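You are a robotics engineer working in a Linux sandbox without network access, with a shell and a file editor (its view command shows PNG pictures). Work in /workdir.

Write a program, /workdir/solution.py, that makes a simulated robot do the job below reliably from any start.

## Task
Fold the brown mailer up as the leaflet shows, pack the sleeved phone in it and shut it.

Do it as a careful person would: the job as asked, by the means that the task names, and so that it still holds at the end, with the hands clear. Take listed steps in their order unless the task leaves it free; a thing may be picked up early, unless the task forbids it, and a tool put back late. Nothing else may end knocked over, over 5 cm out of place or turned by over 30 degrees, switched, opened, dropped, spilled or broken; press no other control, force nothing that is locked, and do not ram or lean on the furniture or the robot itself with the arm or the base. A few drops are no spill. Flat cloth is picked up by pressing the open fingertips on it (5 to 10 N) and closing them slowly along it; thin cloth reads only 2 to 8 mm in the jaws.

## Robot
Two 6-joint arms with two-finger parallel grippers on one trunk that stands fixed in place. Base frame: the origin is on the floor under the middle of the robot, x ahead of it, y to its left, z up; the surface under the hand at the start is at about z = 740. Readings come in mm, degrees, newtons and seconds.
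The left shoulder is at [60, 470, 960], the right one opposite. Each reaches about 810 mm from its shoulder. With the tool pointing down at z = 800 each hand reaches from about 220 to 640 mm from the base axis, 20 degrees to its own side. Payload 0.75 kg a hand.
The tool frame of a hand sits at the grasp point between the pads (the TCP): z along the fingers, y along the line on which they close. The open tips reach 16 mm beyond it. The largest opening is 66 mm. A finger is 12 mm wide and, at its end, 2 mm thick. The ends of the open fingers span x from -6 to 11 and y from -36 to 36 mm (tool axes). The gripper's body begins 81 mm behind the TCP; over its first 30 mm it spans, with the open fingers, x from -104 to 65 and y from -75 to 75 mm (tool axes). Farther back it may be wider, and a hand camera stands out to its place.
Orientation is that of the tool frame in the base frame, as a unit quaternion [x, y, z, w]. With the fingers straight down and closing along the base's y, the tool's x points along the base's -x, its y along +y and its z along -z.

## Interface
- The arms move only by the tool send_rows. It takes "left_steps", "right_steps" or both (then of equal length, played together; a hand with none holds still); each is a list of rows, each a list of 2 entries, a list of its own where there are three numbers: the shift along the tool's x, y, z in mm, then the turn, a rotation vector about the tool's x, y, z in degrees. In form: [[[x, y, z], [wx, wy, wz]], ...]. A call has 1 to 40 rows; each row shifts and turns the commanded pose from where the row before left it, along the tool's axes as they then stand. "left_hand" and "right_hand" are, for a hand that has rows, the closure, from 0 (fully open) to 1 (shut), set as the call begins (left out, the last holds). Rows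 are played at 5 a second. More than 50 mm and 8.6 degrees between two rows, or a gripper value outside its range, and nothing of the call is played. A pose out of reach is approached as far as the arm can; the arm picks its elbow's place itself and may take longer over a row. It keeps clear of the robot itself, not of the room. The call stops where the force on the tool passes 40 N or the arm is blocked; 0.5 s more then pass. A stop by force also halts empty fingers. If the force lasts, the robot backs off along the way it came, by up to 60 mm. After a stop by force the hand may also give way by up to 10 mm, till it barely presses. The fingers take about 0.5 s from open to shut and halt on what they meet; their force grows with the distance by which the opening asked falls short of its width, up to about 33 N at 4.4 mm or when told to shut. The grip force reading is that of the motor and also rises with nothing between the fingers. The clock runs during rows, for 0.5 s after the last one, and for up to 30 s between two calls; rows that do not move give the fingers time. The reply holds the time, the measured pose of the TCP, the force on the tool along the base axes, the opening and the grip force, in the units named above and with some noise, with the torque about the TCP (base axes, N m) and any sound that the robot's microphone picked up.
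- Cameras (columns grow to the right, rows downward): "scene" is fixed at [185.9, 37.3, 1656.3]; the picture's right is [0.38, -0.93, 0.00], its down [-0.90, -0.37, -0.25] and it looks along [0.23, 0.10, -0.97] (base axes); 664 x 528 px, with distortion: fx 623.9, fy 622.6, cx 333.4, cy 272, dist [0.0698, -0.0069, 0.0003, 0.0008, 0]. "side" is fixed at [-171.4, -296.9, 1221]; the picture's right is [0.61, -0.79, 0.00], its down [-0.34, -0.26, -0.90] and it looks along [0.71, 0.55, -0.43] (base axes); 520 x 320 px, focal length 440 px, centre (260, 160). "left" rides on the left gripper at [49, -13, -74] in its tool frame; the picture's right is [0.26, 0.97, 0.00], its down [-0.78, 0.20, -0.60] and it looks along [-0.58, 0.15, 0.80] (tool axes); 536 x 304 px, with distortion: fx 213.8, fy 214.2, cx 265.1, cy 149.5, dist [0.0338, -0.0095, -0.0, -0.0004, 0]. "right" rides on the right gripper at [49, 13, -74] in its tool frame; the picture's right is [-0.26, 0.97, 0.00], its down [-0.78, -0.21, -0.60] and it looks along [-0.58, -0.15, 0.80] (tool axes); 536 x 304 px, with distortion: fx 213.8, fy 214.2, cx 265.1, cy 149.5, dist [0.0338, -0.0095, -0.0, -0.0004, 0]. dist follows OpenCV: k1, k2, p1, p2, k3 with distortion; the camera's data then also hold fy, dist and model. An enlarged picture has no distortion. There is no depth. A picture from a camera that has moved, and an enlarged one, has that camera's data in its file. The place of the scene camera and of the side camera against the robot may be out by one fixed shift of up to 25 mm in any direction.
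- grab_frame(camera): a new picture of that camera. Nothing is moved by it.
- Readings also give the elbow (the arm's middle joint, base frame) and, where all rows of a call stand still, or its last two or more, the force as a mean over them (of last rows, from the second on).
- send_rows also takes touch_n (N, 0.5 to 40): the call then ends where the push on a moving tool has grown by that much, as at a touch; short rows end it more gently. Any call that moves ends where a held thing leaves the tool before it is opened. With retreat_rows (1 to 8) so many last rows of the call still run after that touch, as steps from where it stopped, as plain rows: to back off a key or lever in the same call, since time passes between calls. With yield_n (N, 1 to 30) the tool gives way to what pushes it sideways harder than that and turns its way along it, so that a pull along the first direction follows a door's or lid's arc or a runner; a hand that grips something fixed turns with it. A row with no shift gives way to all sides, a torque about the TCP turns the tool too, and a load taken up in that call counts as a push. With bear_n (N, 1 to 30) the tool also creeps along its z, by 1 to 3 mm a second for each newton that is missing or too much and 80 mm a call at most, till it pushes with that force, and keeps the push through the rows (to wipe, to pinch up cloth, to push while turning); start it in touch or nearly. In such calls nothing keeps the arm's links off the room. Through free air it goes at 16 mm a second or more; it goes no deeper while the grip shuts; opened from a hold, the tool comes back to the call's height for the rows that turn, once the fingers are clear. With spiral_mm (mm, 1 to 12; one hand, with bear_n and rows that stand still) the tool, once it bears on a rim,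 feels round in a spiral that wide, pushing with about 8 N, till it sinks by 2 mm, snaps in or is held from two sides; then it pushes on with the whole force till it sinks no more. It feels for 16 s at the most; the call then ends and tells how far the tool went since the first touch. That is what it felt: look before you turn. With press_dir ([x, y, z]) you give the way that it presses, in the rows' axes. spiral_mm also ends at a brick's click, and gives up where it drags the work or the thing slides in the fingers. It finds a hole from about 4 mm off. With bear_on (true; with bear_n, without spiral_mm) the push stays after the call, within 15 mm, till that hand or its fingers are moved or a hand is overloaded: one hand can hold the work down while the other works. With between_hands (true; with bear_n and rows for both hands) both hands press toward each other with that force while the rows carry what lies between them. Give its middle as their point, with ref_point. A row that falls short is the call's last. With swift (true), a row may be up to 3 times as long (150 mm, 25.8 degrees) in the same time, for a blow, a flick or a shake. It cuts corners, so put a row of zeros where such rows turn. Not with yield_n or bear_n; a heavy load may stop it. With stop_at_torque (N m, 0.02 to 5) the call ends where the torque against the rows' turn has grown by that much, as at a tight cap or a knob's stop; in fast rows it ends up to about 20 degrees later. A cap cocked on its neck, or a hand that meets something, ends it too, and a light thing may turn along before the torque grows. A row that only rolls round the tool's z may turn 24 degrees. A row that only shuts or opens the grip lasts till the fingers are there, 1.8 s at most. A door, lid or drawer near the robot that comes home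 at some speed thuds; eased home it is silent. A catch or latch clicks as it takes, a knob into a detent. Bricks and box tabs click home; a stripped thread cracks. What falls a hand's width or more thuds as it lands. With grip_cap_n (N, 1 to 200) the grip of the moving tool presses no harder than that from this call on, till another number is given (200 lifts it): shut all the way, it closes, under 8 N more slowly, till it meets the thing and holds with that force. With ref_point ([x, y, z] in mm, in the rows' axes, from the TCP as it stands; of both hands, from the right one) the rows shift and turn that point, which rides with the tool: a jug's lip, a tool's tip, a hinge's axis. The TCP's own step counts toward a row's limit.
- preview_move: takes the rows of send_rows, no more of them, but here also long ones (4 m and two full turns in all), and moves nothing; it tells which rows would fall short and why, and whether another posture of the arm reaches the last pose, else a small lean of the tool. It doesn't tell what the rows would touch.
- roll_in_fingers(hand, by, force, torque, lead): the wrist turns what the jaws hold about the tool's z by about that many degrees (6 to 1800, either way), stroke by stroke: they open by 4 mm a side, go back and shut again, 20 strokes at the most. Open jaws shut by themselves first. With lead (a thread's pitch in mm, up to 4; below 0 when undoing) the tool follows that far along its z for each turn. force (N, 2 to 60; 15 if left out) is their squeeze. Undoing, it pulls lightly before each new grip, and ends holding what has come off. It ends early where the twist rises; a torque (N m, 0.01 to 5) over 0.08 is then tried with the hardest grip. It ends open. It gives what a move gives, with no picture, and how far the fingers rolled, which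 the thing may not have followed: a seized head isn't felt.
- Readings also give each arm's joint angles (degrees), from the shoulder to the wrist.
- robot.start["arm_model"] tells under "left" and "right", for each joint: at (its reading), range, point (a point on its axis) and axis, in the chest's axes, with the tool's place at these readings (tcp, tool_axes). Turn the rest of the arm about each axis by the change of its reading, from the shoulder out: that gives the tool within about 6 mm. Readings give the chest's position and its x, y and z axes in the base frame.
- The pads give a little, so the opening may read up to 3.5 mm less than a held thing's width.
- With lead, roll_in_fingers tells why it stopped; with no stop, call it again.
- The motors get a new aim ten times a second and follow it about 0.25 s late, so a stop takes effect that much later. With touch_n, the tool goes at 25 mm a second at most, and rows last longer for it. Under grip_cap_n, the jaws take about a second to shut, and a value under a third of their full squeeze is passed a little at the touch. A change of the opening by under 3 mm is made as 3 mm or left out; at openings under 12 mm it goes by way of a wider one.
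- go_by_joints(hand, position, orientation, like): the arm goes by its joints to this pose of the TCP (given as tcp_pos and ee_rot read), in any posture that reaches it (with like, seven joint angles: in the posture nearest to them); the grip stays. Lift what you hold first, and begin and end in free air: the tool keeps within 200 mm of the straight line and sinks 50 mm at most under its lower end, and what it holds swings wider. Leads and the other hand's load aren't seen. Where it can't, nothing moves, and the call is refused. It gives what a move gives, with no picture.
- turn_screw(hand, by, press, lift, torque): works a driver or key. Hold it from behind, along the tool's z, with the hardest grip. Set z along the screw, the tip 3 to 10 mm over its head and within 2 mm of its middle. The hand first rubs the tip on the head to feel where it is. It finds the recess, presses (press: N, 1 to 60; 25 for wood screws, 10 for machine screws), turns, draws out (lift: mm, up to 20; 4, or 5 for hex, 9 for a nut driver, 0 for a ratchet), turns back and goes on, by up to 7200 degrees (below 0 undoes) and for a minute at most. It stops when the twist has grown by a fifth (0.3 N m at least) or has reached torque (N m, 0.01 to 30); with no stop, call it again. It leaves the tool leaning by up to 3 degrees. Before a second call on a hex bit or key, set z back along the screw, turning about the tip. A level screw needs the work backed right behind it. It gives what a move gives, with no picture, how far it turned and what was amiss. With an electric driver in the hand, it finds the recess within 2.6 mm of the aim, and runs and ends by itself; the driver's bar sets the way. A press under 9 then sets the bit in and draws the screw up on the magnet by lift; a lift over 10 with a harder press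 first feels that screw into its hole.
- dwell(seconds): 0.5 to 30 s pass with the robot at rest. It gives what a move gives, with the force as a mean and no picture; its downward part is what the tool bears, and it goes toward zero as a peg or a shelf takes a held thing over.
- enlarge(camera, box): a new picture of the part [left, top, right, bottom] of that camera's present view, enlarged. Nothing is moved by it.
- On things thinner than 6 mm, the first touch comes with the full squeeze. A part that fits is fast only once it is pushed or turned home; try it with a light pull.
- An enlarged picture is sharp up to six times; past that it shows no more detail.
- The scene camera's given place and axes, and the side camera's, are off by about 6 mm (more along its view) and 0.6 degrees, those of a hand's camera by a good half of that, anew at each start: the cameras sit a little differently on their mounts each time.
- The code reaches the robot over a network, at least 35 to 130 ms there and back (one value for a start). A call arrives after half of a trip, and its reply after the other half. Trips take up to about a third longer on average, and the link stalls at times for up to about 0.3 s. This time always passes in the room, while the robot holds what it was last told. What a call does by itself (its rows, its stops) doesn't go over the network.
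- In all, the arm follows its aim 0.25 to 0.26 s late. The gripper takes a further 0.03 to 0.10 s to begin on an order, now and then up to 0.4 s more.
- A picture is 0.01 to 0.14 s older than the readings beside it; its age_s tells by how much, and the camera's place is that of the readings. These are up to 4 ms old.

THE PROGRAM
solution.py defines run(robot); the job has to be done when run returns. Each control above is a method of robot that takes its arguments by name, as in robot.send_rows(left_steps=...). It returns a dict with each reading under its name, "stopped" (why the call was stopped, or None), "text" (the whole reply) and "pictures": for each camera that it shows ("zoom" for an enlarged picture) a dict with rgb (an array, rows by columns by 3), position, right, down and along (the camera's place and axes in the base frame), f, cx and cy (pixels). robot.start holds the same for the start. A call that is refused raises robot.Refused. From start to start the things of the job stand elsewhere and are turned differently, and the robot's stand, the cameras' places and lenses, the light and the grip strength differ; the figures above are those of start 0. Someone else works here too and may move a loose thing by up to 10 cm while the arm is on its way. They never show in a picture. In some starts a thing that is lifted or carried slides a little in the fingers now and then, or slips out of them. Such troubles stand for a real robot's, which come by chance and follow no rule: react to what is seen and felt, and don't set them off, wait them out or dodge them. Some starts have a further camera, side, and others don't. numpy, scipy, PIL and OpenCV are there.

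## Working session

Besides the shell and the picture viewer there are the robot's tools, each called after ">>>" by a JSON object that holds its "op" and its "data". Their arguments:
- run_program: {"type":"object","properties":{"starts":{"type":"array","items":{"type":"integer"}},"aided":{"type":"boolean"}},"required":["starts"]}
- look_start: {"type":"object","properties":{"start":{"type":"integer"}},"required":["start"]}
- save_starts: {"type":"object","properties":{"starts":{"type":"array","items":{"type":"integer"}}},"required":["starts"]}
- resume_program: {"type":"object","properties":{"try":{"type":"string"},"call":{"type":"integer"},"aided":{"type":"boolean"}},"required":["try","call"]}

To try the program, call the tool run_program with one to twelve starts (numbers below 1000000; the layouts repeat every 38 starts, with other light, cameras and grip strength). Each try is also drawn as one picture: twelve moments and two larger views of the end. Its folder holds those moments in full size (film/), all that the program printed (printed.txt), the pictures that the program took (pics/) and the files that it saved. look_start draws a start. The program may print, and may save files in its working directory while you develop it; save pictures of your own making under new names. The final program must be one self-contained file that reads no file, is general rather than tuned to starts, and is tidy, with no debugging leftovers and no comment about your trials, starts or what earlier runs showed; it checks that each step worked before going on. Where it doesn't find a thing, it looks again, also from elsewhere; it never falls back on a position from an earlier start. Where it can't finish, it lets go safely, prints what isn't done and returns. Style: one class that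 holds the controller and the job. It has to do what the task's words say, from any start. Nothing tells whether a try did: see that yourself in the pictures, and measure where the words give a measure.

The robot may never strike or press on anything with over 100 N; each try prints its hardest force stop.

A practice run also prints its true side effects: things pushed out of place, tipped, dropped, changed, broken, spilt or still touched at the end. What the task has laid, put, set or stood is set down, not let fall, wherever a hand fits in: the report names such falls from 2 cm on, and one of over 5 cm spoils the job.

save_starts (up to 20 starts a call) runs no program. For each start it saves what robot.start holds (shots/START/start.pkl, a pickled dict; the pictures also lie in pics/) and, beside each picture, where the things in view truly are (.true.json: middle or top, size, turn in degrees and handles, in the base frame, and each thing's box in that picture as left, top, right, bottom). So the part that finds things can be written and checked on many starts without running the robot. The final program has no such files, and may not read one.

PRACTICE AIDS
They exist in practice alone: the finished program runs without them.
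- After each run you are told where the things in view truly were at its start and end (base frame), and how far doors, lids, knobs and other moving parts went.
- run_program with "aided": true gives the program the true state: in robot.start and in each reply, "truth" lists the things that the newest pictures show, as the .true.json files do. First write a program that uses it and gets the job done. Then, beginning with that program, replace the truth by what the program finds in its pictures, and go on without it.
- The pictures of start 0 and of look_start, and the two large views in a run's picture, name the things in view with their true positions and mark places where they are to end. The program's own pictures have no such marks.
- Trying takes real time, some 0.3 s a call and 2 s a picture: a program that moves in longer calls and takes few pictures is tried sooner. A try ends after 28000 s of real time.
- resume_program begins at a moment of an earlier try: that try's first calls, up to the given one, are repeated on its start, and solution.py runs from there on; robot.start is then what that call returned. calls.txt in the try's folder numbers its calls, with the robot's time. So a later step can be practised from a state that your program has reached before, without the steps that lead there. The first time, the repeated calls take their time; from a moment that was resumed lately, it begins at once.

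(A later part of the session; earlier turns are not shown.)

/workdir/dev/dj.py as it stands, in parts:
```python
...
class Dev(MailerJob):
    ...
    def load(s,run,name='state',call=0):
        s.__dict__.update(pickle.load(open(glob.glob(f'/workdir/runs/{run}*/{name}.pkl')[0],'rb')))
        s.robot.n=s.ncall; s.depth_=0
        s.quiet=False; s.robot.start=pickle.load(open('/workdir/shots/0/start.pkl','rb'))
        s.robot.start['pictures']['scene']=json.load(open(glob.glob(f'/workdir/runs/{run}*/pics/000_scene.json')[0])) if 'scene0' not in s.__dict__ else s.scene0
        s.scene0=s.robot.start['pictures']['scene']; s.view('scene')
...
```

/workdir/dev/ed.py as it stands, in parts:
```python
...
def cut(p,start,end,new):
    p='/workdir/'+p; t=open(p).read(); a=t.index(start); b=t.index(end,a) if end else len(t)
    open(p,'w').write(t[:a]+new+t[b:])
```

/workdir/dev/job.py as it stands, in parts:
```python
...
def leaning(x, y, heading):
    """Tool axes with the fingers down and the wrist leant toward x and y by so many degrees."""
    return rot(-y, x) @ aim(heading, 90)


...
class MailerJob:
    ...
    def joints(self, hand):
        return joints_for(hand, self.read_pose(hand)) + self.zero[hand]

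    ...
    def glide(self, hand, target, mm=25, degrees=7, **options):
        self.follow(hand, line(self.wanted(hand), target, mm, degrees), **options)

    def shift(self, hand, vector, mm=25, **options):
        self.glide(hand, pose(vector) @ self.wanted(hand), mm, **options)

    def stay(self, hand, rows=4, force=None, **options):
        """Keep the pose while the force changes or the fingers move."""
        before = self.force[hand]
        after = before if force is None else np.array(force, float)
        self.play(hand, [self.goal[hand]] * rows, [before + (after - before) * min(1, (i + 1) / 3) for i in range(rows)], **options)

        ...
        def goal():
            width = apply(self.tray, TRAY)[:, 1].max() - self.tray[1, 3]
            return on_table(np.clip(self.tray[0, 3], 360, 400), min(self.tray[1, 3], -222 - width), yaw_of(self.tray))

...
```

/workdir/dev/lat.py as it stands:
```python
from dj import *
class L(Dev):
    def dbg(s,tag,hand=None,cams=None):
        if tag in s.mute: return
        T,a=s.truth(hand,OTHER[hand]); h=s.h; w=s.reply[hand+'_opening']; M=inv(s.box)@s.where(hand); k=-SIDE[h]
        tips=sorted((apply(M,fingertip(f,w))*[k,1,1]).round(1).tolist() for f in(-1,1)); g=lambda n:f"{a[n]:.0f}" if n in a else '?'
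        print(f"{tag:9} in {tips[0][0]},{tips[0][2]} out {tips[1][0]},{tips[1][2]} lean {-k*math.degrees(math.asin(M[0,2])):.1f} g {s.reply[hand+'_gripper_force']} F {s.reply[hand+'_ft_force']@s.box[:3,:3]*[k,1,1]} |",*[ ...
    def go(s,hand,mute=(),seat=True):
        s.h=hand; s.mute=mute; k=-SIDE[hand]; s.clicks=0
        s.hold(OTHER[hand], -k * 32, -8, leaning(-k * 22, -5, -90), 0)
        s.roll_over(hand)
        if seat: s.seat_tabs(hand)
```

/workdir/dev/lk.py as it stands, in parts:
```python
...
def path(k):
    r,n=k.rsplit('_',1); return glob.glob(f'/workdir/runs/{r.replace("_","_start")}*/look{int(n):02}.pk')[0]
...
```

```bash
cd /workdir; cat src/e_ops.py
```

```text
    # ------------------------------------------------------------ handling the mailer

    def at(self, position, axes, point=TIP):
        """Tool pose from a position and axes in the mailer's frame."""
        return self.box @ place(position, axes, point)

    def along(self, vector):
        return self.box[:3, :3] @ np.asarray(vector, float)

    def hold(self, hand, x, y, axes, opening=OPEN, force=14, up=50, z=CARD):
        """Hold the card down with both fingertips."""
        corners = [np.array([u, v * (opening / 2 + 2), 16]) for u in (-2.5, 9.5) for v in (-1, 1)]
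        low = min((axes @ corner)[2] for corner in corners)
        self.contact[hand] = np.mean([corner for corner in corners if (axes @ corner)[2] < low + .1], axis=0)
        target = self.at((x, y, z), axes, self.contact[hand])
        self.enter(hand, pose((0, 0, up)) @ target, opening)
        self.press(hand, target, force)

    def route(self, goal):
        """Poses that turn the mailer about its middle on its way to a goal, and keep it off the leaflet."""
        def overreach(box):
            x, _, z = apply(box, outline).T
            return (x - .5 * (z - TABLE) - self.far + 12).max()

        outline, middle = np.vstack(mailer_solids(self.angle)), pose(BLANK_MIDDLE)
        allowed = max(0, overreach(self.box), overreach(goal))
        poses = [p @ inv(middle) for p in between(self.box @ middle, goal @ middle)]
        return [pose((-max(0, overreach(p) - allowed), 0, 0)) @ p for p in poses]

    def finger_track(self, hand, spot, route):
        """Tool poses that keep the fingertips on a spot of the mailer along a route, and the room they leave."""
        def track(lean, boxes):
            places = [(apply(box, spot), wrap(yaw_of(box) - yaw_of(route[len(route) // 2]))) for box in boxes]
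            return [place(position, upright(hand, position, heading, lean)) for position, heading in places]

        probes = [route[i] for i in np.linspace(0, len(route) - 1, 4).astype(int)]
        room, lean = max(((min(12, self.room(hand, track(lean, probes))), lean) for lean in (8, 16, 26, 36)), key=lambda way: way[0])
        return (lambda: track(lean, route)), room

    def slide_blank(self, goal):
        """Drag the flat blank with both hands toward a goal, as far as one hold allows."""
        def usable(hand, route):
            return [spot for spot in spots if min(apply(box, spot)[0] for box in route) > self.edge + 20
                    and self.finger_track(hand, spot, route)[1] > 5]

        inside = cv2.erode(np.uint8(BLANK > 0), np.ones((57, 57), np.uint8), borderValue=0)
        spots = [(x, y, CARD) for x in range(-168, 169, 28) for y in range(-84, 226, 28) if inside[2 * (y + BLANK_CORNER[1]), 2 * (x + BLANK_CORNER[0])]]
        whole, turn = self.route(goal), abs(wrap(yaw_of(goal) - yaw_of(self.box)))
        for part in np.array([1, .7, .4, .2]) * min(1, 75 / max(1, turn)):
            route = whole[:max(2, round(part * len(whole)))]
            middle = route[len(route) // 2]
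            free = {hand: usable(hand, route) for hand in HANDS}
            pairs = [(apply(middle, left) - apply(middle, right), left, right) for left in free['left'] for right in free['right']]
            pairs = [(min(gap[1], 280) - .5 * abs(gap[0]), left, right) for gap, left, right in pairs if gap[1] > 200]
            if pairs:
                return self.drag(dict(zip(HANDS, max(pairs)[1:])), route)
        route = self.route(pose(apply(goal, BLANK_MIDDLE) - apply(self.box, BLANK_MIDDLE)) @ self.box)
        choices = [(norm(spot - BLANK_MIDDLE), hand, spot) for hand in HANDS for spot in usable(hand, route)]
        if not choices:
            raise Trouble('the blank is out of reach')
        _, hand, spot = min(choices)
        self.drag({hand: spot}, route)

    def drag(self, spots, route, force=7, opening=12):
        """Press on the mailer at a spot for each hand, and slide it through the poses of a route."""
        tracks = {hand: self.finger_track(hand, spot, route)[0]() for hand, spot in spots.items()}
        for hand in spots:
            self.contact[hand] = TIP
            self.enter(hand, pose((0, 0, 30)) @ tracks[hand][0], opening, out=50, up=60)
            self.press(hand, tracks[hand][0], force)
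        for first in range(0, len(route) - 1, 6):
            commands = {}
            for hand in spots:
                height = pose((0, 0, self.where(hand)[2, 3] - tracks[hand][first][2, 3]))
                poses = [height @ target for target in tracks[hand][first:first + 7]]
                moves = np.diff([p[:3, 3] for p in poses], axis=0)
                forces = [force * (.6 * move / max(1, norm(move)) - (0, 0, 1)) for move in moves]
                path = [self.solve(hand, p) for p in poses[1:]]
                commands[hand] = self.commands(hand, path + path[-1:], forces + forces[-1:])
            self.send(commands)
        self.dbg('dragged', 'left'); self.dbg('dragged', 'right')
        for hand in spots:
            self.gate[hand] = pose((0, 50 * SIDE[hand], 90)) @ self.wanted(hand)
            self.leave(hand, up=25)

    def flap_tool(self, crease, inward, roll):
        """For a flap on a crease: a function from (inward distance, height, dip, finger point) to a tool
        pose with the jaws across the crease, and the sign of the outer finger."""
        axis = np.array([cos(inward), sin(inward), 0])
        outer = -np.sign(aim(inward, 90, roll)[:, 1] @ axis)
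        return (lambda a, z, dip, point: self.at(np.array([*crease, z]) + a * axis, aim(inward, dip, roll), point)), outer

    def pry(self, hand, crease, inward, roll, reach, number):
        """Pinch a flat flap between its edge and a fingertip on its crease, and tip it up off the table.
        Later attempts set the outer finger lower."""
        tool, outer = self.flap_tool(crease, inward, roll)
        opening = reach + 7
        self.contact[hand] = inner = fingertip(-outer, opening)
        level = -math.degrees((CARD + number % 3 * .6) / opening)
        start = tool(1.5, CARD, 90 + level, inner)
        self.enter(hand, pose((0, 0, 30)) @ start, opening, out=60)
        self.press(hand, start, 16)
        self.dbg('pressed', hand)
        self.stay(hand, 7, force=self.along((3 * cos(inward), 3 * sin(inward), -20)), grip=reach - 12, grip_cap_n=10.5)
        self.dbg('pinched', hand)
        width = self.reply[hand + '_opening']
        if width < reach - 8:
            raise Trouble('the fingers missed the edge of the flap')
        pivot = apply(self.wanted(hand), fingertip(-outer, width))
        tilt = lambda a: place(pivot, tool(0, 0, 90 + a, TIP)[:3, :3], fingertip(-outer, width))
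        last = level
        for angle in (23, 29, 36):
            ahead = [a for a in steps(last, angle + level, 1) if self.room(hand, [tilt(a)]) > 1]
            if ahead and self.reply[hand + '_gripper_force'] > 3:
                self.follow(hand, [tilt(a) for a in ahead])
                self.dbg('lifted', hand)
                self.wait(5)
                last = ahead[-1]
        self.dbg('held', hand)
        self.follow(hand, [tilt(a) for a in steps(last, last / 2, 2)])
        self.goal[hand] = self.joints(hand)
        self.stay(hand, 3, force=(0, 0, -2))
        self.stay(hand, 3, force=(0, 0, 3), grip=opening, grip_cap_n=200)
        self.force[hand] = np.zeros(3)
        self.shift(hand, -40 * self.wanted(hand)[:3, 2], 10)
        self.leave(hand)

    def bend(self, hand, poses, forces, calls, **options):
        """Follow poses against a load, in several calls, and make up for the arm's give after each."""
        extra = np.zeros(3)
        for part in np.array_split(np.arange(len(poses)), calls):
            self.follow(hand, [pose(extra) @ poses[i] for i in part], [forces[i] for i in part], **options)
            point = self.contact[hand]
            extra = np.clip(extra + .7 * (apply(poses[part[-1]], point) - apply(self.where(hand), point)), -10, 10)
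            self.dbg('bend', hand)
        return extra

    def raise_flap(self, hand, crease, inward, axes, edge, first, last, force, opening=30, overlap=7, further=None):
        """Get a finger behind the edge of a flap and carry the flap round its crease."""
        way = np.array([cos(inward), sin(inward), 0])
        outer = -np.sign(axes[:, 1] @ (way + (0, 0, 1)))
        dip = math.degrees(math.atan2(-outer * axes[:, 1] @ way, -outer * axes[2, 1]))
        self.contact[hand] = point = fingertip(outer, opening)

        def at(angle):
            slope = max(angle, dip)
            a, z = edge(angle) - MID * np.array([sin(angle), cos(angle)])
            tip = min(overlap, (z - 4.5) / sin(dip))
            return self.at(np.array([*crease, z - tip * sin(slope)]) + (a + tip * cos(slope)) * way, axes, point)

        start, axis = at(first), self.along(way)
        size = max(3, 250 / norm(edge(0)))
        self.enter(hand, pose(-40 * axis + (0, 0, 15 + overlap)) @ start, opening, out=30)
        self.glide(hand, pose(-40 * axis + (0, 0, 7)) @ start, 8)
        way_in = line(self.wanted(hand), start, 4, 1)
        self.bend(hand, way_in, [np.zeros(3)] * len(way_in), 3, touch_n=20)
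        self.dbg('under', hand)
        angles = steps(first, last, size)
        forces = [force * min(1, (a - first) / 12) * (sin(a) * axis + (0, 0, cos(a))) for a in angles]
        extra = self.bend(hand, [at(a) for a in angles], forces, 4)
        self.follow(hand, [pose(extra) @ at(last)])
        self.dbg('there', hand)
        way_back = further() if further else []
        self.wait(12)
        self.dbg('held', hand)
        self.stay(hand, 3, force=(0, 0, 0))
        for target in way_back + [at(last)]:
            self.glide(hand, target, 8, 3)
        angles = steps(last, max(first, .5 * last), size)
        self.follow(hand, [at(a) for a in angles], [np.zeros(3)] * len(angles))
        self.shift(hand, -15 * axis + (0, 0, 10))
        self.dbg('off', hand)
        self.shift(hand, (0, 0, 15 + overlap))
        self.gate[hand] = pose((0, 60 * SIDE[hand], 60)) @ self.wanted(hand)
        self.leave(hand)

    def carry(self, hand, spot, azimuth, route, squeeze=15, opening=30):
        """Take a thing by a wall, at a spot in its frame, and slide it through the poses of a route."""
        def tool(thing, heading, lean):
            position = apply(thing, spot)
            return place(position, upright(hand, position, yaw_of(thing) + heading, lean))

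        heading, lean = max(((azimuth + turn, lean) for lean in (0, 6, 12) for turn in (0, 180)),
                            key=lambda way: min(12, self.room(hand, [tool(thing, *way) for thing in route])))
        self.enter(hand, pose((0, 0, 50)) @ tool(route[0], heading, lean), opening, out=60, up=50)
        self.glide(hand, tool(route[0], heading, lean), 10)
        self.stay(hand, 7, grip=0, grip_cap_n=squeeze)
        self.dbg('gripped', hand)
        self.follow(hand, [tool(thing, heading, lean) for thing in route])
        self.stay(hand, 4, grip=opening - 6, grip_cap_n=200)
        self.shift(hand, (0, 0, 50), 12)
        self.gate[hand] = pose((0, 80 * SIDE[hand], 50)) @ self.wanted(hand)
        self.leave(hand)

    def frame(self, name, **angles):
        """The frame of a panel, with some creases at other angles than they now have."""
        return panel_frames(self.box, {**self.angle, **angles})[name]

    def push_round(self, hand, name, spot, axes, last, force, finger=0, opening=0):
        """Push a flap round its crease, past where it is to stand, and let it spring back."""
        def at(angle):
            return touching(self.frame(name, **{name: angle}), spot, self.box[:3, :3] @ axes(angle), finger, opening)

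        first = self.angle[name]
        start = at(first - 17)
        self.contact[hand] = fingertip(finger, opening)
        self.enter(hand, pose(-45 * start[:3, 2]) @ start, 2 * opening, out=60, up=50)
        self.glide(hand, start, 10, touch_n=20)
        self.stay(hand, 3, grip=opening)
        angles = steps(first - 17, last, 6)
        forces = [force * np.clip((a - first) / 30, 0, 1) * self.frame(name, **{name: a})[:3, 2] for a in angles]
        extra = self.bend(hand, [at(a) for a in angles], forces, 4)
        self.follow(hand, [pose(extra) @ at(last)])
        self.wait(10)
        self.dbg('held', hand)
        angles = steps(last, .47 * last, 6)
        self.follow(hand, [at(a) for a in angles], [np.zeros(3)] * len(angles))
        self.shift(hand, -45 * self.wanted(hand)[:3, 2])
        self.dbg('off', hand)
        self.gate[hand] = pose((0, 60 * SIDE[hand], 50)) @ self.wanted(hand)
        self.leave(hand)

    def fold_front_ear(self, hand):
        """Straddle the ear and push it low down, so that the wall is not tipped in and the ear does not dig in."""
        s = -SIDE[hand]
        axes = lambda a: leaning(s * np.interp(a, (10, 80), (0, 8)), np.interp(a, (50, 120), (-6, 0)),
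                                 -90 - s * np.interp(a, (10, 80), (90, 0)))
        self.push_round(hand, f'{hand} front ear', (s * 128, -65, 0), axes, 147, 2, s, 24)

    def fold_back_ear(self, hand):
        s = -SIDE[hand]
        axes = lambda a: leaning(s * 44, np.interp(a, (100, 150), (0, -10)), -90)
        self.push_round(hand, f'{hand} back ear', (s * 128, 70, 0), axes, 148, 2)

    def lid_edge(self, back):
        return span((45, 104.5, 39), (back, self.angle['lid'], self.angle['tuck']))

    def raise_back(self, hand, force):
        """Carry the back wall over by the edge of the lid, then bear on the wall itself."""
        axes = aim(-5, 58)

        def bear():
            stops = [touching(self.frame(name, back=136), (-10, y, 0), self.box[:3, :3] @ axes) for name, y in (('lid', 170), ('back', 93))]
            for stop in stops:
                way = line(self.wanted(hand), stop, 6, 1)
                self.bend(hand, way, [np.array([0, 0, -2.])] * len(way), 3)
            self.goal[hand] = self.joints(hand)
            self.stay(hand, 5, force=force * self.along((0, -.35, -.94)))
            self.dbg('borne', hand)
            return stops[::-1]

        self.raise_flap(hand, (-10, 54), -90, axes, self.lid_edge, self.angle['back'], 134, 1.5, 0, 22, bear)

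    def raise_side(self, hand):
        """Carry a side flap up against the ears and over, and set its top crease under the back of a finger."""
        s = -SIDE[hand]
        _, top, inner = loose = [self.angle[f'{hand} {name}'] for name in ('outer', 'top', 'inner')]
        shapes = np.array([loose, (90, top + 8, inner + 6), (90, max(60, top + 9), max(45, inner + 7))])
        totals = shapes.sum(1)
        edge = lambda total: span((45, 6.9, 42.2), [np.interp(total, totals, crease) for crease in shapes.T])
        axes = lambda lean: leaning(s * lean, 0, -90 + s * 10)

        def bear():
            self.contact[hand] = point = np.array([3.5, -np.sign(axes(52)[2, 1]) * 25.4, -6])
            way = line(self.wanted(hand), self.at((s * 86.5, -14, 49), axes(52), point), 3, 2)
            self.bend(hand, way, [self.along((-s * 2, 0, -8))] * len(way), 2)
            self.goal[hand] = self.joints(hand)
            self.stay(hand, 5, force=self.along((-s * 4, 0, -23)))
            self.dbg('borne', hand)
            return []

        self.raise_flap(hand, (s * 93.2, -14), 90 + s * 90, axes(42), edge, totals[0], totals[2], 3.5, overlap=16, further=bear)

    def roll_over(self, hand):
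        """Roll the top of a side flap over the ears, pinch the double wall and push its tabs home."""
        s = -SIDE[hand]
        inward = self.along((-s, 0, 0))
        inner = np.sign(leaning(0, 0, -90)[0, 1] * -s)
        loose = [self.angle[f'{hand} {name}'] for name in ('outer', 'top', 'inner')]
        first = sum(loose)

        def touch(total):
            shape = [np.interp(total, (first, 205, 270), (a, b, 90)) for a, b in zip(loose, (90, 80, 35))]
            a, z = span((45, 6.9, np.interp(total, (215, 245), (24, 36))), shape) - MID * np.array([sin(total), cos(total)])
            return np.array([s * (93.2 - a), -8, z])

        def at(total, lean, opening):
            return self.at(touch(total), leaning(s * lean, -7, -90), fingertip(inner, opening))

        start = at(first, 22, 48)
        self.contact[hand] = fingertip(inner, 48)
        self.enter(hand, pose(-22 * inward + (0, 0, 30)) @ start, 48, out=30, up=40)
        self.glide(hand, pose(-22 * inward) @ start, 8)
        self.glide(hand, start, 6)
        angles = steps(first, 205, 6)
        push = lambda a: 4 * min(1, (a - first) / 70) * (sin(a) * inward + (0, 0, cos(a)))
        self.bend(hand, [at(a, 22, 48) for a in angles], [push(a) for a in angles], 3)
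        for total, lean, down in ((205, 20, 4), (218, 16, 4), (232, 10, 4), (245, 3, 3)):
            opening = (94.6 - abs(touch(total)[0])) / cos(lean)
            self.force[hand] = np.array([0., 0, -down])
            self.glide(hand, at(total, lean, opening), 3, 2, grip=opening + 2)
            self.dbg(f'roll {total}', hand)
        self.contact[hand] = TIP
        self.force[hand] = np.array([0., 0, -2])
        self.glide(hand, self.at((s * 90.5, -8, 15), leaning(-s * 2, -7, -90)), 2, 1, grip=0, grip_cap_n=16)
        for squeeze in (16, 20, 25, 32):
            self.stay(hand, 7, grip=0, grip_cap_n=squeeze)
            self.dbg('pinched', hand)
            if self.reply[hand + '_opening'] < 11:
                break
        self.stay(hand, 20, force=(0, 0, -20))
        self.dbg('pulled', hand)
        self.goal[hand] = self.joints(hand)
        self.stay(hand, 4, force=(0, 0, 0), grip=26, grip_cap_n=200)
        self.dbg('opened', hand)
        self.force[hand] = np.zeros(3)
        self.shift(hand, (0, 0, 55), 12)

    def seat_tabs(self, hand):
        """Press along the top of a double wall till both of its tabs have clicked."""
        s = -SIDE[hand]
        for y in (-2, 16, -26):
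            top = self.at((s * 87.5, y, 49.5), leaning(s * 14, -10 - .3 * max(y, 0), -90))
            self.glide(hand, pose((0, 0, 15)) @ top, grip=0)
            self.press(hand, top, 14)
            self.stay(hand, 6, force=(0, 0, -26))
            self.dbg('pressed', hand)
            self.stay(hand, 3, force=(0, 0, 0))
            self.shift(hand, (0, 0, 18), 12)
            if self.clicks >= 2:
                break
        self.gate[hand] = pose((0, 80 * SIDE[hand], 60)) @ top
        self.leave(hand)
```

```bash
cd /workdir; cat src/c_motion.py; cat src/g_job.py
```

```text
class MailerJob:
    """The controller of both arms and the job that they do."""

    def __init__(self, robot):
        self.robot = robot
        self.reply = robot.start
        self.zero = {h: np.zeros(6) for h in HANDS}       # true joint angles minus their readings
        self.mount = dict(CAMERA_MOUNT)
        self.command, self.goal, self.heading, self.force = {}, {}, {}, {}
        self.contact = {h: TIP for h in HANDS}            # the point of each tool that pushes
        self.opening = {h: OPEN for h in HANDS}
        self.gate = {h: None for h in HANDS}              # where a hand at work came in
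        for hand in HANDS:
            self.adopt(hand)
        self.scene_frame, self.overview, self.surveys = None, None, []
        self.edge, self.far = 270, 520                    # where the table begins and the leaflet stands
        self.box = self.tray = self.tray_place = self.phone = None
        self.angle = dict.fromkeys(PANELS, 0.)
        self.fixed = {'base'}                             # panels that can turn no more
        self.clicks, self.tray_moved = 0, False

    # ------------------------------------------------------------ moving the arms

    def read_pose(self, hand):
        return pose(self.reply[hand + '_tcp_pos'], Rotation.from_quat(self.reply[hand + '_ee_rot']).as_matrix())

    def joints(self, hand):
        return joints_for(hand, self.read_pose(hand)) + self.zero[hand]

    def where(self, hand):
        """The true pose of a tool."""
        return tool_pose(hand, self.joints(hand))

    def wanted(self, hand):
        return tool_pose(hand, self.goal[hand])

    def adopt(self, hand):
        """Take the measured pose as the commanded one."""
        self.command[hand], self.goal[hand] = self.read_pose(hand), self.joints(hand)
        self.heading[hand], self.force[hand] = np.zeros(6), np.zeros(3)

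    def solve(self, hand, target):
        q = joints_for(hand, target)
        if leeway(q) < 0:
            raise Trouble(f'a joint of the {hand} arm would pass its range')
        return q

    def room(self, hand, poses):
        """How far some tool poses keep from the ends of the joints' ranges, the stand and the leaflet."""
        least = np.inf
        for target in poses:
            x, _, z = apply(target, GRIPPER).T
            clear = min(np.maximum(x - SLAB[0], z - SLAB[1]).min(), (self.far + .5 * (z - TABLE) - x).min())
            try:
                least = min(least, leeway(joints_for(hand, target)), clear / 2)
            except Trouble:
                return -99
        return least

    def commands(self, hand, path, forces=None):
        """The poses to command for a path of joint angles, pushing with the given forces (base axes)."""
        poses = []
        for q, force in zip(path, forces or [self.force[hand]] * len(path)):
            if abs(q - self.goal[hand]).max() > 60:
                raise Trouble(f'the {hand} wrist would flip')
            self.heading[hand] = np.clip(self.heading[hand] + (q - self.goal[hand]) / .04, -1, 1)
            self.goal[hand], self.force[hand] = q, np.asarray(force, float)
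            extra = overdrive(hand, q, self.heading[hand], self.force[hand], self.contact[hand])
            poses.append(tool_pose(hand, q - self.zero[hand] + extra))
        return poses

    def send(self, commands, loaded=False, **options):
        """Play equally long lists of commanded poses for one hand or both. Card that slides
        out of the jaws ends a call; unless the hand is loaded, the move then goes on."""
        todo = [dict(zip(commands, poses)) for poses in zip(*commands.values())]
        while todo:
            rows, origin = {hand: [] for hand in todo[0]}, []
            for index, poses in enumerate(todo):
                changes = [inv(self.command[hand]) @ poses[hand] for hand in poses]
                parts = max(math.ceil(max(norm(c[:3, 3]) / 49, norm(rotvec(c[:3, :3])) / 8.5, 1)) for c in changes)
                if len(origin) + parts > 40:
                    break
                origin += [index] * parts
                for (hand, target), change in zip(poses.items(), changes):
                    shift, turn = change[:3, 3] / parts, rotvec(change[:3, :3]) / parts
                    rows[hand] += [[(rot(*turn * i).T @ shift).tolist(), turn.tolist()] for i in range(parts)]
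                    self.command[hand] = target
            self.reply = self.robot.send_rows(**{hand + '_steps': rows[hand] for hand in rows}, **options)
            self.clicks += str(self.reply.get('heard')).count('click')
            cause = self.reply['stopped'] or next((key for key in self.reply if 'out of reach' in key), None)
            if not cause:
                todo = todo[origin[-1] + 1:]
            elif 'left the tool' in cause and not loaded:
                row = re.search(r'row (\d+)', cause)
                done = origin[min(int(row[1]), len(origin)) - 1] if row else origin[-1]
                todo = [{**self.command, **poses} for poses in todo[done:]]
                self.command = {hand: self.read_pose(hand) for hand in HANDS}
            else:
                for hand in HANDS:
                    self.adopt(hand)
                raise Trouble(cause)

    def play(self, hand, path, forces=None, grip=None, **options):
        """Go through joint angles, one a row."""
        if grip is not None:
            options[hand + '_hand'] = 1 - grip / OPEN
            self.opening[hand] = grip
        self.send({hand: self.commands(hand, path, forces)}, **options)

    def follow(self, hand, poses, forces=None, **options):
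        """Go through tool poses and let the arm settle at the last."""
        path = [self.solve(hand, target) for target in poses]
        self.play(hand, path + path[-1:], forces and list(forces) + list(forces)[-1:], **options)

    def glide(self, hand, target, mm=25, degrees=7, **options):
        self.follow(hand, line(self.wanted(hand), target, mm, degrees), **options)

    def shift(self, hand, vector, mm=25, **options):
        self.glide(hand, pose(vector) @ self.wanted(hand), mm, **options)

    def stay(self, hand, rows=4, force=None, **options):
        """Keep the pose while the force changes or the fingers move."""
        before = self.force[hand]
        after = before if force is None else np.array(force, float)
        self.play(hand, [self.goal[hand]] * rows, [before + (after - before) * min(1, (i + 1) / 3) for i in range(rows)], **options)

    def swing(self, hand, target, **options):
        """Go to a pose by the joints, through free air."""
        start, end = self.goal[hand], self.solve(hand, target)
        count = max(1, math.ceil((abs(end - start) / (6, 6, 6, 10, 8, 12)).max()))
        path = [start + (end - start) * t for t in steps(0, count, 1) / count] + [end]
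        self.play(hand, path, [np.zeros(3)] * len(path), **options)

    def jump(self, hand, target):
        """Go to a pose by the robot's own joint move, which also sets the command anew."""
        q = self.solve(hand, target)
        command = tool_pose(hand, q - self.zero[hand])
        self.reply = self.robot.go_by_joints(
            hand=hand, position=command[:3, 3].tolist(),
            orientation=Rotation.from_matrix(command[:3, :3]).as_quat().tolist(),
            like=np.insert(q - self.zero[hand], 2, 0).tolist())
        self.adopt(hand)
        self.command[hand], self.goal[hand] = command, q

    def wait(self, seconds):
        self.reply = self.robot.dwell(seconds=seconds)

    def rest_pose(self, hand):
        return facing(np.array([240., 300 * SIDE[hand], 950]), (365, 0, 780), 0)

    def enter(self, hand, target, opening, out=120, up=80):
        """Come to a pose near the work from above and from the hand's own side."""
        self.gate[hand] = gate = pose((0, out * SIDE[hand], up)) @ target
        self.swing(hand, gate, grip=opening)
        self.glide(hand, target)
        if self.gate[OTHER[hand]] is None:
            self.check_still()

    def leave(self, hand, up=0):
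        """Lift off the work, go out the way the hand came in, and rest."""
        if up:
            self.stay(hand, 3, force=(0, 0, 0))
            self.shift(hand, (0, 0, up), 12)
        if self.gate[hand] is not None:
            self.glide(hand, self.gate[hand])
            self.gate[hand] = None
        self.contact[hand] = TIP
        self.swing(hand, self.rest_pose(hand), grip=OPEN)
        self.jump(hand, self.rest_pose(hand))

    def withdraw(self):
        """Let go, draw both hands back along their fingers and rest them."""
        for hand in sorted(HANDS, key=lambda hand: -self.where(hand)[2, 3]):
            self.gate[hand] = None
            if norm(self.where(hand)[:3, 3] - self.rest_pose(hand)[:3, 3]) < 25:
                continue
            try:
                self.goal[hand] = self.joints(hand)
                self.stay(hand, force=(0, 0, 0), grip=min(OPEN, self.reply[hand + '_opening'] + 12), grip_cap_n=200)
                self.shift(hand, -50 * self.wanted(hand)[:3, 2], 10)
                self.shift(hand, (0, 90 * SIDE[hand], 70))
            except (Trouble, self.robot.Refused) as trouble:
                print(f'drawing the {hand} hand back: {trouble}')
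            self.jump(hand, self.rest_pose(hand))
            self.contact[hand] = TIP

    def press(self, hand, target, force):
        """Set the fingertips down where a pose has them touch, and bear on that surface."""
        self.glide(hand, pose((0, 0, 6)) @ target, 10)
        self.glide(hand, pose((0, 0, -2)) @ target, 2)
        for _ in range(3):
            self.goal[hand] = self.joints(hand)
            self.stay(hand, force=(0, 0, -force))
            if self.reply[hand + '_ft_force'][2] > force + 2:
                break

    # ------------------------------------------------------------ the job

    def attempt(self, what, done, step, look, tries=6):
        """Repeat a step, and look at its result, till it has worked."""
        for number in range(tries):
            if done():
                return
            self.note('STEP', what, number)
            try:
                step(number)
            except (Trouble, self.robot.Refused) as trouble:
                print(f'{what}: {trouble}')
                self.withdraw()
            look()
        if not done():
            raise Trouble(f'could not {what}')

    def fold(self, what, creases, least, step, dragged=()):
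        """Bend some creases till their angles add up to enough; others may be dragged along."""
        self.attempt(what, lambda: sum(self.angle[name] for name in creases) >= least, step, lambda: self.look(*creases, *dragged))

    def carry_tray(self, goal, avoid):
        """Slide the tray by a side of its rim that is well away from some points."""
        def merit(grip):
            spot = apply(self.tray, grip[0])
            return min(norm(avoid[:, :2] - spot[:2], axis=1).min(), 40) + grip[1] / 6 - .05 * spot[1]

        grips = [((x * 63, y * 93, 5.5), 90 * abs(x)) for x, y in ((1, 0), (-1, 0), (0, 1), (0, -1))]
        self.carry('right', *max(grips, key=merit), between(self.tray, goal), 30, 24)

    def park_tray(self):
        """Slide the tray aside, out of the way of the flaps."""
        def goal():
            width = apply(self.tray, TRAY)[:, 1].max() - self.tray[1, 3]
            return on_table(np.clip(self.tray[0, 3], 360, 400), min(self.tray[1, 3], -222 - width), yaw_of(self.tray))

        def step(_):
            self.find_phone()
            if not self.tray_moved:
                self.tray_place = self.tray
            edge = [(x, y, 0) for x in (-28, 0, 28) for y in np.linspace(-63, 63, 9)]
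            self.carry_tray(goal(), np.vstack([apply(self.phone, edge), apply(self.box, RIM_POINT)]))
            self.tray_moved = True

        self.find_tray()
        self.tray_place = self.tray
        self.attempt('slide the tray aside', lambda: near(self.tray, goal(), 14, 14), step, self.find_tray)

    def lay_blank(self):
        """Slide the flat blank to the middle, with its lid to the left."""
        goal = on_table(np.clip(self.far - 205, 315, 345), 18, 0)
        self.attempt('lay the blank ready', lambda: near(self.box, goal, 12, 4), lambda _: self.slide_blank(goal), self.find_blank, 10)

    def station(self, x, y, mm=14, degrees=5):
        """Bring the mailer, by its front wall, to a place where its lid points away from the robot."""
        goal = on_table(min(x, self.far - self.depth()), y, -90)

        def step(_):
            hand = 'right' if wrap(yaw_of(self.box) + 90) > 30 or y < self.box[1, 3] - 20 else 'left'
            if self.angle['lid'] > 25:
                self.drag({hand: (-SIDE[hand] * 91, -20, 48) for hand in HANDS}, self.route(goal), 9, 0)
            else:
                self.carry(hand, apply(inv(self.box) @ self.frame('front'), (-SIDE[hand] * 30, -78, MID)), 0, self.route(goal))
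            self.box = goal
        self.attempt('move the mailer', lambda: near(self.box, goal, mm, degrees), step, self.look)

    def depth(self):
        return 192 if self.angle['back'] < 60 else 130

    def raise_walls(self):
        def pry_front(number):
            self.pry('right', (-45, -54), 90, 90, 45, number)

        def pry_tuck(number):
            self.pry('left', (0, 203.5), -90, -90, 39, number)

        def front(number):
            self.hold('left', 0, 0, aim(-90, 45))
            self.raise_flap('right', (-25, -54), 90, aim(90, 48, 90), lambda a: span((45,), (a,)), self.angle['front'], 145, 6.2)
            self.leave('left', 20)

        def back_half(number):
            self.hold('right', 0, 8, aim(90, 55))
            self.raise_flap('left', (0, 54), -90, aim(-90, 48, -90), self.lid_edge, self.angle['back'], 90, 1.6, overlap=20)
            self.leave('right', 20)

        def back(number):
            self.station(318, 70, 12, 4)
            self.hold('right', 118, -6, aim(180, 43), 18)
            self.raise_back('left', 17 + 3 * number)
            self.leave('right', 10)

        self.fold('lift the front wall', ['front'], 8, pry_front)
        self.fold('lift the tuck flap', ['tuck'], 8, pry_tuck)
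        self.fold('raise the front wall', ['front'], 78, front, ['left front ear', 'right front ear'])
        self.fold('lift the back wall', ['back'], 30, back_half)
        self.fold('raise the back wall', ['back'], 83, back, ['left back ear', 'right back ear'])

    def fold_ears(self):
        for hand in HANDS[::-1]:
            s, other = -SIDE[hand], OTHER[hand]
            for end, push in (('back', self.fold_back_ear), ('front', self.fold_front_ear)):
                def step(number):
                    self.station(368, 15, 16, 6)
                    self.hold(other, -s * 112, 0, aim(90 - s * 90, 45), 40)
                    push(hand)
                    self.leave(other, 10)
                self.fold(f'fold the {hand} {end} ear', [f'{hand} {end} ear'], 72, step)

    def fold_sides(self):
        for hand in HANDS[::-1]:
            s, other = -SIDE[hand], OTHER[hand]
            names = [f'{hand} {part}' for part in ('outer', 'top', 'inner')]

            def lift(number):
                self.station(350, 20 + s * 20)
                self.pry(hand, (s * 145.1, -8), 90 + s * 90, -s * 90, 42.2, number)

            def hold():
                self.station(350, 20 + s * 20, 20, 6)
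                self.hold(other, -s * 32, -8, leaning(-s * 22, -5, -90), 0)

            def stand(number):
                hold()
                self.raise_side(hand)
                self.leave(other, 10)

            def roll(number):
                hold()
                if self.angle[names[0]] < 80:
                    self.clicks = 0
                    self.roll_over(hand)
                else:
                    self.enter(hand, self.at((s * 87.5, 0, 70), leaning(s * 14, -10, -90)), 0)
                self.seat_tabs(hand)
                self.leave(other, 10)

            self.fold(f'lift the {hand} side flap', names, 8, lift)
            self.fold(f'raise the {hand} side wall', names, 85, stand)
            self.attempt(f'latch the {hand} side wall', lambda: self.angle[names[0]] >= 80 and self.clicks >= 2, roll, lambda: self.look(*names))
            self.angle.update(dict.fromkeys(names + [f'{hand} front ear', f'{hand} back ear'], 90))
            self.fixed.update(names + [f'{hand} front ear', f'{hand} back ear'])

    def pack_phone(self):
        def step(number):
            self.station(365, -5)
            self.find_phone(170)
            self.pack('right', self.phone @ pose((0, 0, 16)))

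        def look():
            self.look()
            self.find_phone()

        self.find_phone()
        self.attempt('pack the phone', lambda: (abs(apply(inv(self.box), self.phone[:3, 3])[:2]) < (30, 28)).all(), step, look)

    def shut_lid(self):
        for hand in HANDS:
            def step(number):
                self.station(365, 0, 25, 8)
                self.clamp_lid(OTHER[hand])
                self.fold_wing(hand)
                self.unclamp(OTHER[hand])
            self.fold(f'bend the {hand} wing', [f'{hand} wing'], 65, step)

        def bend(number):
            self.station(370, -8, 14, 6)
            self.bend_tuck('right', 94 + 4 * number)

        def lower(number):
            self.station(370, -8, 18, 7)
            self.lower_lid('right')

        def shut(number):
            self.station(366, -8, 30, 12)
            self.hold_hinge('left')
            self.look('lid')
            self.tuck_in('right')

        self.look('tuck', 'lid')
        self.fold('bend the tuck flap', ['tuck'], 44, bend, ['lid'])
        self.fold('lower the lid', ['lid'], 28, lower)
        self.fold('shut the lid', ['lid'], 86, shut, ['tuck'])

    def return_tray(self):
        """Slide the mailer out of the tray's place, and the tray back."""
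        clear = apply(self.tray_place, TRAY)[:, 1].max() + 140
        goal = on_table(self.box[0, 3], clear + 15, yaw_of(self.box))

        def step(_):
            self.drag({'left': (0, 0, 47)}, between(self.box, goal), 10)
            self.box = goal

        self.attempt('slide the mailer aside', lambda: self.box[1, 3] > clear, step, self.look)
        self.find_tray()
        home = lambda: self.tray_place @ pose(turn=rot(z=180 * round((yaw_of(self.tray) - yaw_of(self.tray_place)) / 180)))
        self.attempt('slide the tray back', lambda: near(self.tray, home(), 14, 14),
                     lambda _: self.carry_tray(home(), self.box[None, :3, 3]), self.find_tray)

    def prepare(self):
        for hand in sorted(HANDS, key=lambda hand: -SIDE[hand] * self.where(hand)[1, 3]):
            self.jump(hand, self.rest_pose(hand))
        self.survey()
        self.find_limits()
        self.park_tray()
        self.find_blank()
        self.lay_blank()
        self.survey()

    def run(self):
        try:
            for stage in (self.prepare, self.raise_walls, self.fold_ears, self.fold_sides, self.pack_phone, self.shut_lid, self.return_tray):
                stage()
                self.dump(stage.__name__)
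        except (Trouble, self.robot.Refused) as trouble:
            self.withdraw()
            print(f'The job is not done: {trouble}')
```

```bash
cd /workdir; cat src/a_base.py; cat runs/087_start50/printed.txt | tail -30
```

```text
"""Fold the brown mailer, pack the sleeved phone in it and shut it.

Lengths are in mm, angles in degrees and forces in N. The mailer's frame has its
origin under the middle of the base panel, x along its length and y toward the lid.
"""
import itertools
import math
import re
from types import SimpleNamespace

import cv2
import numpy as np
from scipy.optimize import least_squares
from scipy.spatial.transform import Rotation

inv = np.linalg.inv
norm = np.linalg.norm


# ---------------------------------------------------------------- geometry

def sin(a):
    return np.sin(np.radians(a))


def cos(a):
    return np.cos(np.radians(a))


def wrap(a):
    return (a + 180) % 360 - 180


def rot(x=0., y=0., z=0.):
    """Rotation matrix of a rotation vector."""
    angle = math.sqrt(x * x + y * y + z * z)
    if angle < 1e-9:
        return np.eye(3)
    k = np.array([[0, -z, y], [z, 0, -x], [-y, x, 0]]) / angle
    return np.eye(3) + sin(angle) * k + (1 - cos(angle)) * k @ k


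def rotvec(matrix):
    return np.degrees(Rotation.from_matrix(matrix).as_rotvec())


def pose(position=(0, 0, 0), turn=np.eye(3)):
    result = np.eye(4)
    result[:3, :3], result[:3, 3] = turn, position
    return result


def apply(frame, points):
    return np.asarray(points, float) @ frame[:3, :3].T + frame[:3, 3]


def on_table(x, y, yaw):
    return pose((x, y, TABLE), rot(z=yaw))


def yaw_of(frame):
    return math.degrees(math.atan2(frame[1, 0], frame[0, 0]))


def near(frame, other, mm, degrees):
    return norm(frame[:2, 3] - other[:2, 3]) <= mm and abs(wrap(yaw_of(frame) - yaw_of(other))) <= degrees


def steps(first, last, size):
    """Evenly spaced values after `first` up to `last`, at most `size` apart."""
    return np.linspace(first, last, max(1, math.ceil(abs(last - first) / size)) + 1)[1:]


def between(start, end, mm=8, degrees=3):
    """Poses on the table that lead evenly from one to another, both included."""
    shift, turn = end[:2, 3] - start[:2, 3], wrap(yaw_of(end) - yaw_of(start))
    count = math.ceil(max(1, norm(shift) / mm, abs(turn) / degrees))
    return [on_table(*(start[:2, 3] + shift * t), yaw_of(start) + turn * t) for t in np.linspace(0, 1, count + 1)]


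# ---------------------------------------------------------------- the arms

TABLE = 740.
HANDS = ('left', 'right')
SIDE = {'left': 1, 'right': -1}
OTHER = {'left': 'right', 'right': 'left'}
OPEN = 66.
TIP = np.array([3.5, 0, 16])
JOINT_RANGE = np.array([[-175, 175], [-104, 71], [2, 178], [-175, 175], [11, 126], [-175, 175]])
JOINT_STIFFNESS = np.radians([150, 265, 240, 70, 82, 50])   # N m per degree
# Outer corners of the gripper's rail and cameras, in the tool frame.
GRIPPER = np.array([(x, side * y, z) for x, y, z in ((-35, 75, -81), (25, 75, -81), (-104, 23, -89), (65, 25, -74),
                                                      (22, 45, -64), (30, 30, -200)) for side in (-1, 1)])
SLAB = (182, 845)                                           # front and top of the room that the robot's stand takes
SURVEY = ((40, 80, 0), (50, 80, -70), (10, 65, 0), (60, 55, -50), (105, 55, -30), (90, 55, 40), (60, 60, 100))
CAMERA_MOUNT = {'left': pose((48.7, -12.85, -73.7), rot(-31.14, -23.96, 72.43)),
                'right': pose((48.7, 12.85, -73.7), rot(-25.67, -33.37, 100.79))}


class Trouble(Exception):
    """A move was stopped or cannot be made."""


def links(hand, q):
    """Frames of the six joints and of the tool."""
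    s = SIDE[hand]
    frames = [pose((60, 470 * s, 960), rot(z=-s * q[0]))]
    for shift, turn in (((0, 0, 0), rot(y=q[1])), ((59.55, 0, 300), rot(y=q[2] - 90)),
                        ((200, 0, 0), rot(x=-s * q[3])), ((100, 0, 0), rot(y=q[4])),
                        ((100, 0, 0), rot(x=-s * q[5])), ((99.7, 0, 0), rot(y=90))):
        frames.append(frames[-1] @ pose(shift, turn))
    return frames


def tool_pose(hand, q):
    return links(hand, q)[-1]


def joints_for(hand, target):
    """Joint angles for a tool pose, with the wrist bent downward."""
    s = SIDE[hand]
    upper, slant = math.hypot(59.55, 300), math.degrees(math.atan2(59.55, 300))
    wrist = target[:3, 3] - 199.7 * target[:3, 2] - (60, 470 * s, 960)
    out, far = math.hypot(*wrist[:2]), norm(wrist)
    spread = (upper ** 2 + far ** 2 - 300 ** 2) / (2 * upper * far)
    if spread > 1:
        raise Trouble(f'the {hand} hand cannot reach so far')
    up = math.atan2(wrist[2], out) + math.acos(spread)
    q1 = -s * math.degrees(math.atan2(wrist[1], wrist[0]))
    q2 = 90 - math.degrees(up) - slant
    q3 = 90 - q2 - math.degrees(math.atan2(wrist[2] - upper * math.sin(up), out - upper * math.cos(up)))
    r = (rot(z=-s * q1) @ rot(y=q2 + q3 - 90)).T @ target[:3, :3] @ rot(y=-90)
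    return np.array([q1, q2, q3, -s * math.degrees(math.atan2(r[1, 0], -r[2, 0])),
                     math.degrees(math.acos(np.clip(r[0, 0], -1, 1))),
                     -s * math.degrees(math.atan2(r[0, 1], r[0, 2]))])


def leeway(q):
    """Distance of the nearest joint from the end of its range."""
    return min((q - JOINT_RANGE[:, 0]).min(), (JOINT_RANGE[:, 1] - q).min())


def overdrive(hand, q, heading, force, point):
    """How far to command each joint beyond q to beat sag and friction and to push with a force."""
    frames, s = links(hand, q), SIDE[hand]
    elbow, wrist = (math.hypot(*(frames[i][:2, 3] - frames[0][:2, 3])) / 1000 for i in (2, 4))
    sag = np.array([0, .21 + .25 * elbow + 2.3 * wrist, .21 + .37 * (wrist - elbow), 0, .02, 0])
    friction = np.array([.15, .61 + 1.84 * elbow + .2 * wrist, .41, .14, .17, .17])
    contact = apply(frames[-1], point)
    torque = [sign * np.cross(frame[:3, axis], contact - frame[:3, 3]) @ force / 1000
              for frame, axis, sign in zip(frames, (2, 1, 1, 0, 1, 0), (-s, 1, 1, -s, 1, -s))]
    return heading * friction - sag + torque / JOINT_STIFFNESS


def aim(azimuth, dip, roll=0.):
    """Tool axes with the fingers along an azimuth, dipped below level; at roll 0 the jaws are level."""
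    return rot(z=azimuth) @ rot(y=dip - 90) @ np.diag([-1., 1, -1]) @ rot(z=roll)


def upright(hand, position, heading, lean):
    """Tool axes with the fingers down, leant so that they point away from the shoulder."""
    away = np.asarray(position[:2]) - (60, 470 * SIDE[hand])
    away = away * lean / norm(away)
    return rot(away[1], -away[0]) @ aim(heading, 90)


def leaning(x, y, heading):
    """Tool axes with the fingers down and the wrist leant toward x and y by so many degrees."""
    return rot(-y, x) @ aim(heading, 90)


def facing(position, target, roll):
    """Tool pose that has a target in the free half of its camera's picture."""
    x, y, z = np.asarray(target) - position
    return place(position, aim(math.degrees(math.atan2(y, x)), math.degrees(math.atan2(-z, math.hypot(x, y))), roll) @ rot(y=18))


def place(position, axes, point=TIP):
    """Tool pose that brings a point of the tool to a position."""
    return pose(np.asarray(position, float) - axes @ point, axes)


def fingertip(finger, opening, back=0.):
    """Point on the pad of a finger (+1 or -1 along the tool's y), `back` mm from its end."""
    return np.array([3.5, finger * opening / 2, 16 - back])


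def touching(frame, spot, axes, finger=0, opening=0):
    """Tool pose that has one finger, or else the shut fingers, touch a panel's outer face at a spot."""
    halves = (0, finger) if finger else (-1, 1)
    corners = np.array([(x, half * thick, z) for xs, thick, z in (((-6, 6), 2, 0), ((-13.5, 9), 11, -22))
                        for x in xs for half in halves])
    depth = (corners @ axes.T @ frame[:3, 2]).max()
    return place(apply(frame, spot) - depth * frame[:3, 2], axes, fingertip(finger, opening))


def line(start, end, mm, degrees):
    """Tool poses that take the fingertips straight from one pose to another."""
    turn = rotvec(end[:3, :3] @ start[:3, :3].T)
    first, last = apply(start, TIP), apply(end, TIP)
    count = max(1, math.ceil(norm(last - first) / mm), math.ceil(norm(turn) / degrees))
    return [place(first + (last - first) * t, rot(*turn * t) @ start[:3, :3]) for t in steps(0, count, 1) / count]


# ---------------------------------------------------------------- the mailer

CARD = 2.8
MID = CARD / 2
BLANK_MIDDLE = np.array([0, 43, 0])


def mirrored(half):
    return half + [(-x, y) for x, y in half[::-1] if x]


def die_cut():
    """For each panel: its parent, a point on its crease, the crease's axis and its flat outline."""
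    ear = [(90, 56.4), (135.5, 56.6), (139.2, 60.6), (139.2, 81), (114.3, 95.2), (90, 96.8)]
    inner = [(145.1, 51.2), (187.3, 48.3), (187.3, 38.5), (190.1, 36.7), (190.1, 19.5), (187.3, 17.7)]
    wing = [(82, 101.3), (87.7, 102.4), (93.7, 106), (99.6, 112.3), (105.6, 121), (111.5, 132.3),
            (117.5, 145.8), (117.5, 184.5), (82, 196.8)]
    across = lambda half: half + [(x, -y) for x, y in half[::-1]]
    panels = {
        'base': (None, None, None, mirrored([(93.2, -54), (93.2, 54)])),
        'front': ('base', (0, -54), (-1, 0),
                  mirrored([(0, -88.3), (5.4, -89.7), (9.4, -93.6), (10.8, -99), (90, -99), (90, -54)])),
        'back': ('base', (0, 54), (1, 0), mirrored([(90, 54), (90, 99)])),
        'lid': ('back', (0, 99), (1, 0), mirrored([(82, 99), (82, 203.5)])),
        'tuck': ('lid', (0, 203.5), (1, 0),
                 mirrored([(77.2, 203.5), (77.2, 220.5), (75.5, 229), (70.8, 236), (63.6, 240.8), (55.2, 242.5)]))}
    for hand in HANDS:
        s = -SIDE[hand]
        for name, parent, crease, outline in (
                ('outer', 'base', 93.2, across([(93.2, 54), (98.5, 55.3), (138.2, 55.3)])),
                ('top', f'{hand} outer', 138.2, across([(138.2, 51.2), (145.1, 51.2)])),
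                ('inner', f'{hand} top', 145.1, across(inner)),
                ('front ear', 'front', 90, [(x, -y) for x, y in ear]),
                ('back ear', 'back', 90, ear),
                ('wing', 'lid', 82, wing)):
            panels[f'{hand} {name}'] = (parent, (s * crease, 0), (0, -s), [(s * x, y) for x, y in outline])
    return panels


PANELS = die_cut()


def panel_frames(box, angles):
    """Frames that carry each panel from the flat blank to its place."""
    frames = {'base': box}
    for name, (parent, crease, axis, _) in PANELS.items():
        if parent:
            turn = rot(axis[0] * angles.get(name, 0), axis[1] * angles.get(name, 0))
            pivot = np.array([*crease, MID])
            frames[name] = frames[parent] @ pose(pivot - turn @ pivot, turn)
    return frames


def span(lengths, angles):
    """End of a chain of panels, as inward distance from its first crease and height."""
    slopes = np.cumsum(angles)
    return np.array([-np.dot(lengths, cos(slopes)), MID + np.dot(lengths, sin(slopes))])
bend      in 86.3,56.8 out 130.5,39.3 lean 21.6 g 0.0 F [ 6.9 -2.8  2.5] | 68 69 23 ears 88 86 walls 87 84
bend      in 74.4,47.1 out 118.7,29.7 lean 21.4 g 0.1 F [ 5.3 -1.5  3.3] | 79 80 26 ears 88 88 walls 87 84
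bend      in 66.4,36.0 out 110.8,18.8 lean 21.1 g 0.5 F [ 4.1 -2.2  4.5] | 88 89 29 ears 89 89 walls 87 84
roll 205  in 65.7,34.5 out 98.7,23.0 lean 19.2 g 1.1 F [ 6.5 -3.1  4.1] | 87 89 31 ears 89 89 walls 87 84
roll 218  in 67.1,30.2 out 97.1,22.1 lean 15.3 g 0.7 F [ 6.4 -3.   4.3] | 90 93 35 ears 90 91 walls 87 85
roll 232  in 68.3,20.1 out 98.5,15.3 lean 9.0 g 0.4 F [ 4.5 -1.4  4.1] | 89 97 45 ears 89 89 walls 87 86
roll 245  in 70.2,14.6 out 97.3,13.3 lean 2.8 g 1.9 F [ 8.3 -4.1  5.9] | 89 98 52 ears 89 89 walls 87 86
pinched   in 76.2,13.5 out 97.6,14.0 lean -1.5 g 16.8 F [ 2.  -1.2  0.6] | 89 96 63 ears 89 89 walls 87 86
pinched   in 76.3,13.5 out 97.7,14.0 lean -1.5 g 16.0 F [ 2.6 -1.3  1.7] | 89 95 64 ears 89 89 walls 87 86
pinched   in 78.0,13.7 out 96.8,14.2 lean -1.7 g 20.7 F [ 1.9 -0.1  5.5] | 90 82 81 ears 90 90 walls 87 86
pinched   in 84.4,13.7 out 96.8,14.2 lean -2.4 g 20.0 F [ 6.2 -3.9 12.2] | 91 69 105 ears 90 90 walls 87 86
pulled    in 88.4,13.3 out 96.7,13.7 lean -2.6 g 28.8 F [-1.   0.6 23.9] | 90 71 109 ears 90 90 walls 87 86
opened    in 81.5,5.1 out 107.7,6.8 lean -3.6 g 0.1 F [ 3.2 -1.1  0.5] | 90 70 108 ears 90 90 walls 87 86
```

```bash
cd /workdir/dev && cat ed.py && cat > /tmp/e1.py <<'EOF'
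from ed import *
cut('src/e_ops.py',"        self.contact[hand] = TIP\n        self.force[hand] = np.array([0., 0, -2])\n        self.glide(hand, self.at((s * 90.5, -8, 15)","    def seat_tabs",'''        self.pinch_wall(hand)

    def pinch_wall(self, hand):
        """Pinch a double wall. Its tabs rub over the base, so the hand rocks to lift the inner wall with its finger;
        once they are over their slots, the fingers ease off and stroke the wall down."""
        s = -SIDE[hand]
        at = lambda lean, z: self.at((s * (90.5 - .2 * abs(lean)), -8, z), leaning(s * lean, -7, -90))
        self.contact[hand] = TIP
        self.force[hand] = np.zeros(3)
        for squeeze in (12, 16, 22):
            self.glide(hand, at(-6, 14), 2, 2, grip=0, grip_cap_n=8)
            self.dbg('leant', hand)
            self.stay(hand, 5, grip=0, grip_cap_n=squeeze)
            self.dbg('pinched', hand)
            self.glide(hand, at(4, 16), 1, 1)
            self.dbg('rocked', hand)
            if self.reply[hand + '_opening'] < 13:
                break
        self.glide(hand, at(-3, 15), 1, 1)
        self.dbg('back', hand)
        for squeeze in (12, 9):
            self.stay(hand, 10, force=(0, 0, -18), grip=0, grip_cap_n=squeeze)
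            self.dbg('pulled', hand)
        self.goal[hand] = self.joints(hand)
        self.stay(hand, 4, force=(0, 0, 0), grip=26, grip_cap_n=200)
        self.dbg('opened', hand)
        self.force[hand] = np.zeros(3)
        self.shift(hand, (0, 0, 55), 12)

''')
EOF
python3 /tmp/e1.py 2>&1 || (cp /tmp/e1.py e1.py; python3 e1.py); grep -n "def pinch_wall" -B6 ../src/e_ops.py
cat > ../solution.py <<'EOF'
import sys; sys.path.insert(0,'/workdir/dev')
from lat import *
def run(robot):
    j=L(robot); j.load('086_start50','raise_the_right_side_wall'); j.go('right',mute=('bend','roll 205','roll 218'),seat=True)
EOF
```

```text
def sub(p,*pairs):
    p='/workdir/'+p; t=open(p).read()
    for a,b in pairs:
        assert a in t,(p,a)
        t=t.replace(a,b)
    open(p,'w').write(t)
def cut(p,start,end,new):
    p='/workdir/'+p; t=open(p).read(); a=t.index(start); b=t.index(end,a) if end else len(t)
    open(p,'w').write(t[:a]+new+t[b:])
Traceback (most recent call last):
  File "/tmp/e1.py", line 1, in <module>
    from ed import *
ModuleNotFoundError: No module named 'ed'
300-            opening = (94.6 - abs(touch(total)[0])) / cos(lean)
301-            self.force[hand] = np.array([0., 0, -down])
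302-            self.glide(hand, at(total, lean, opening), 3, 2, grip=opening + 2)
303-            self.dbg(f'roll {total}', hand)
304-        self.pinch_wall(hand)
305-
306:    def pinch_wall(self, hand):
```

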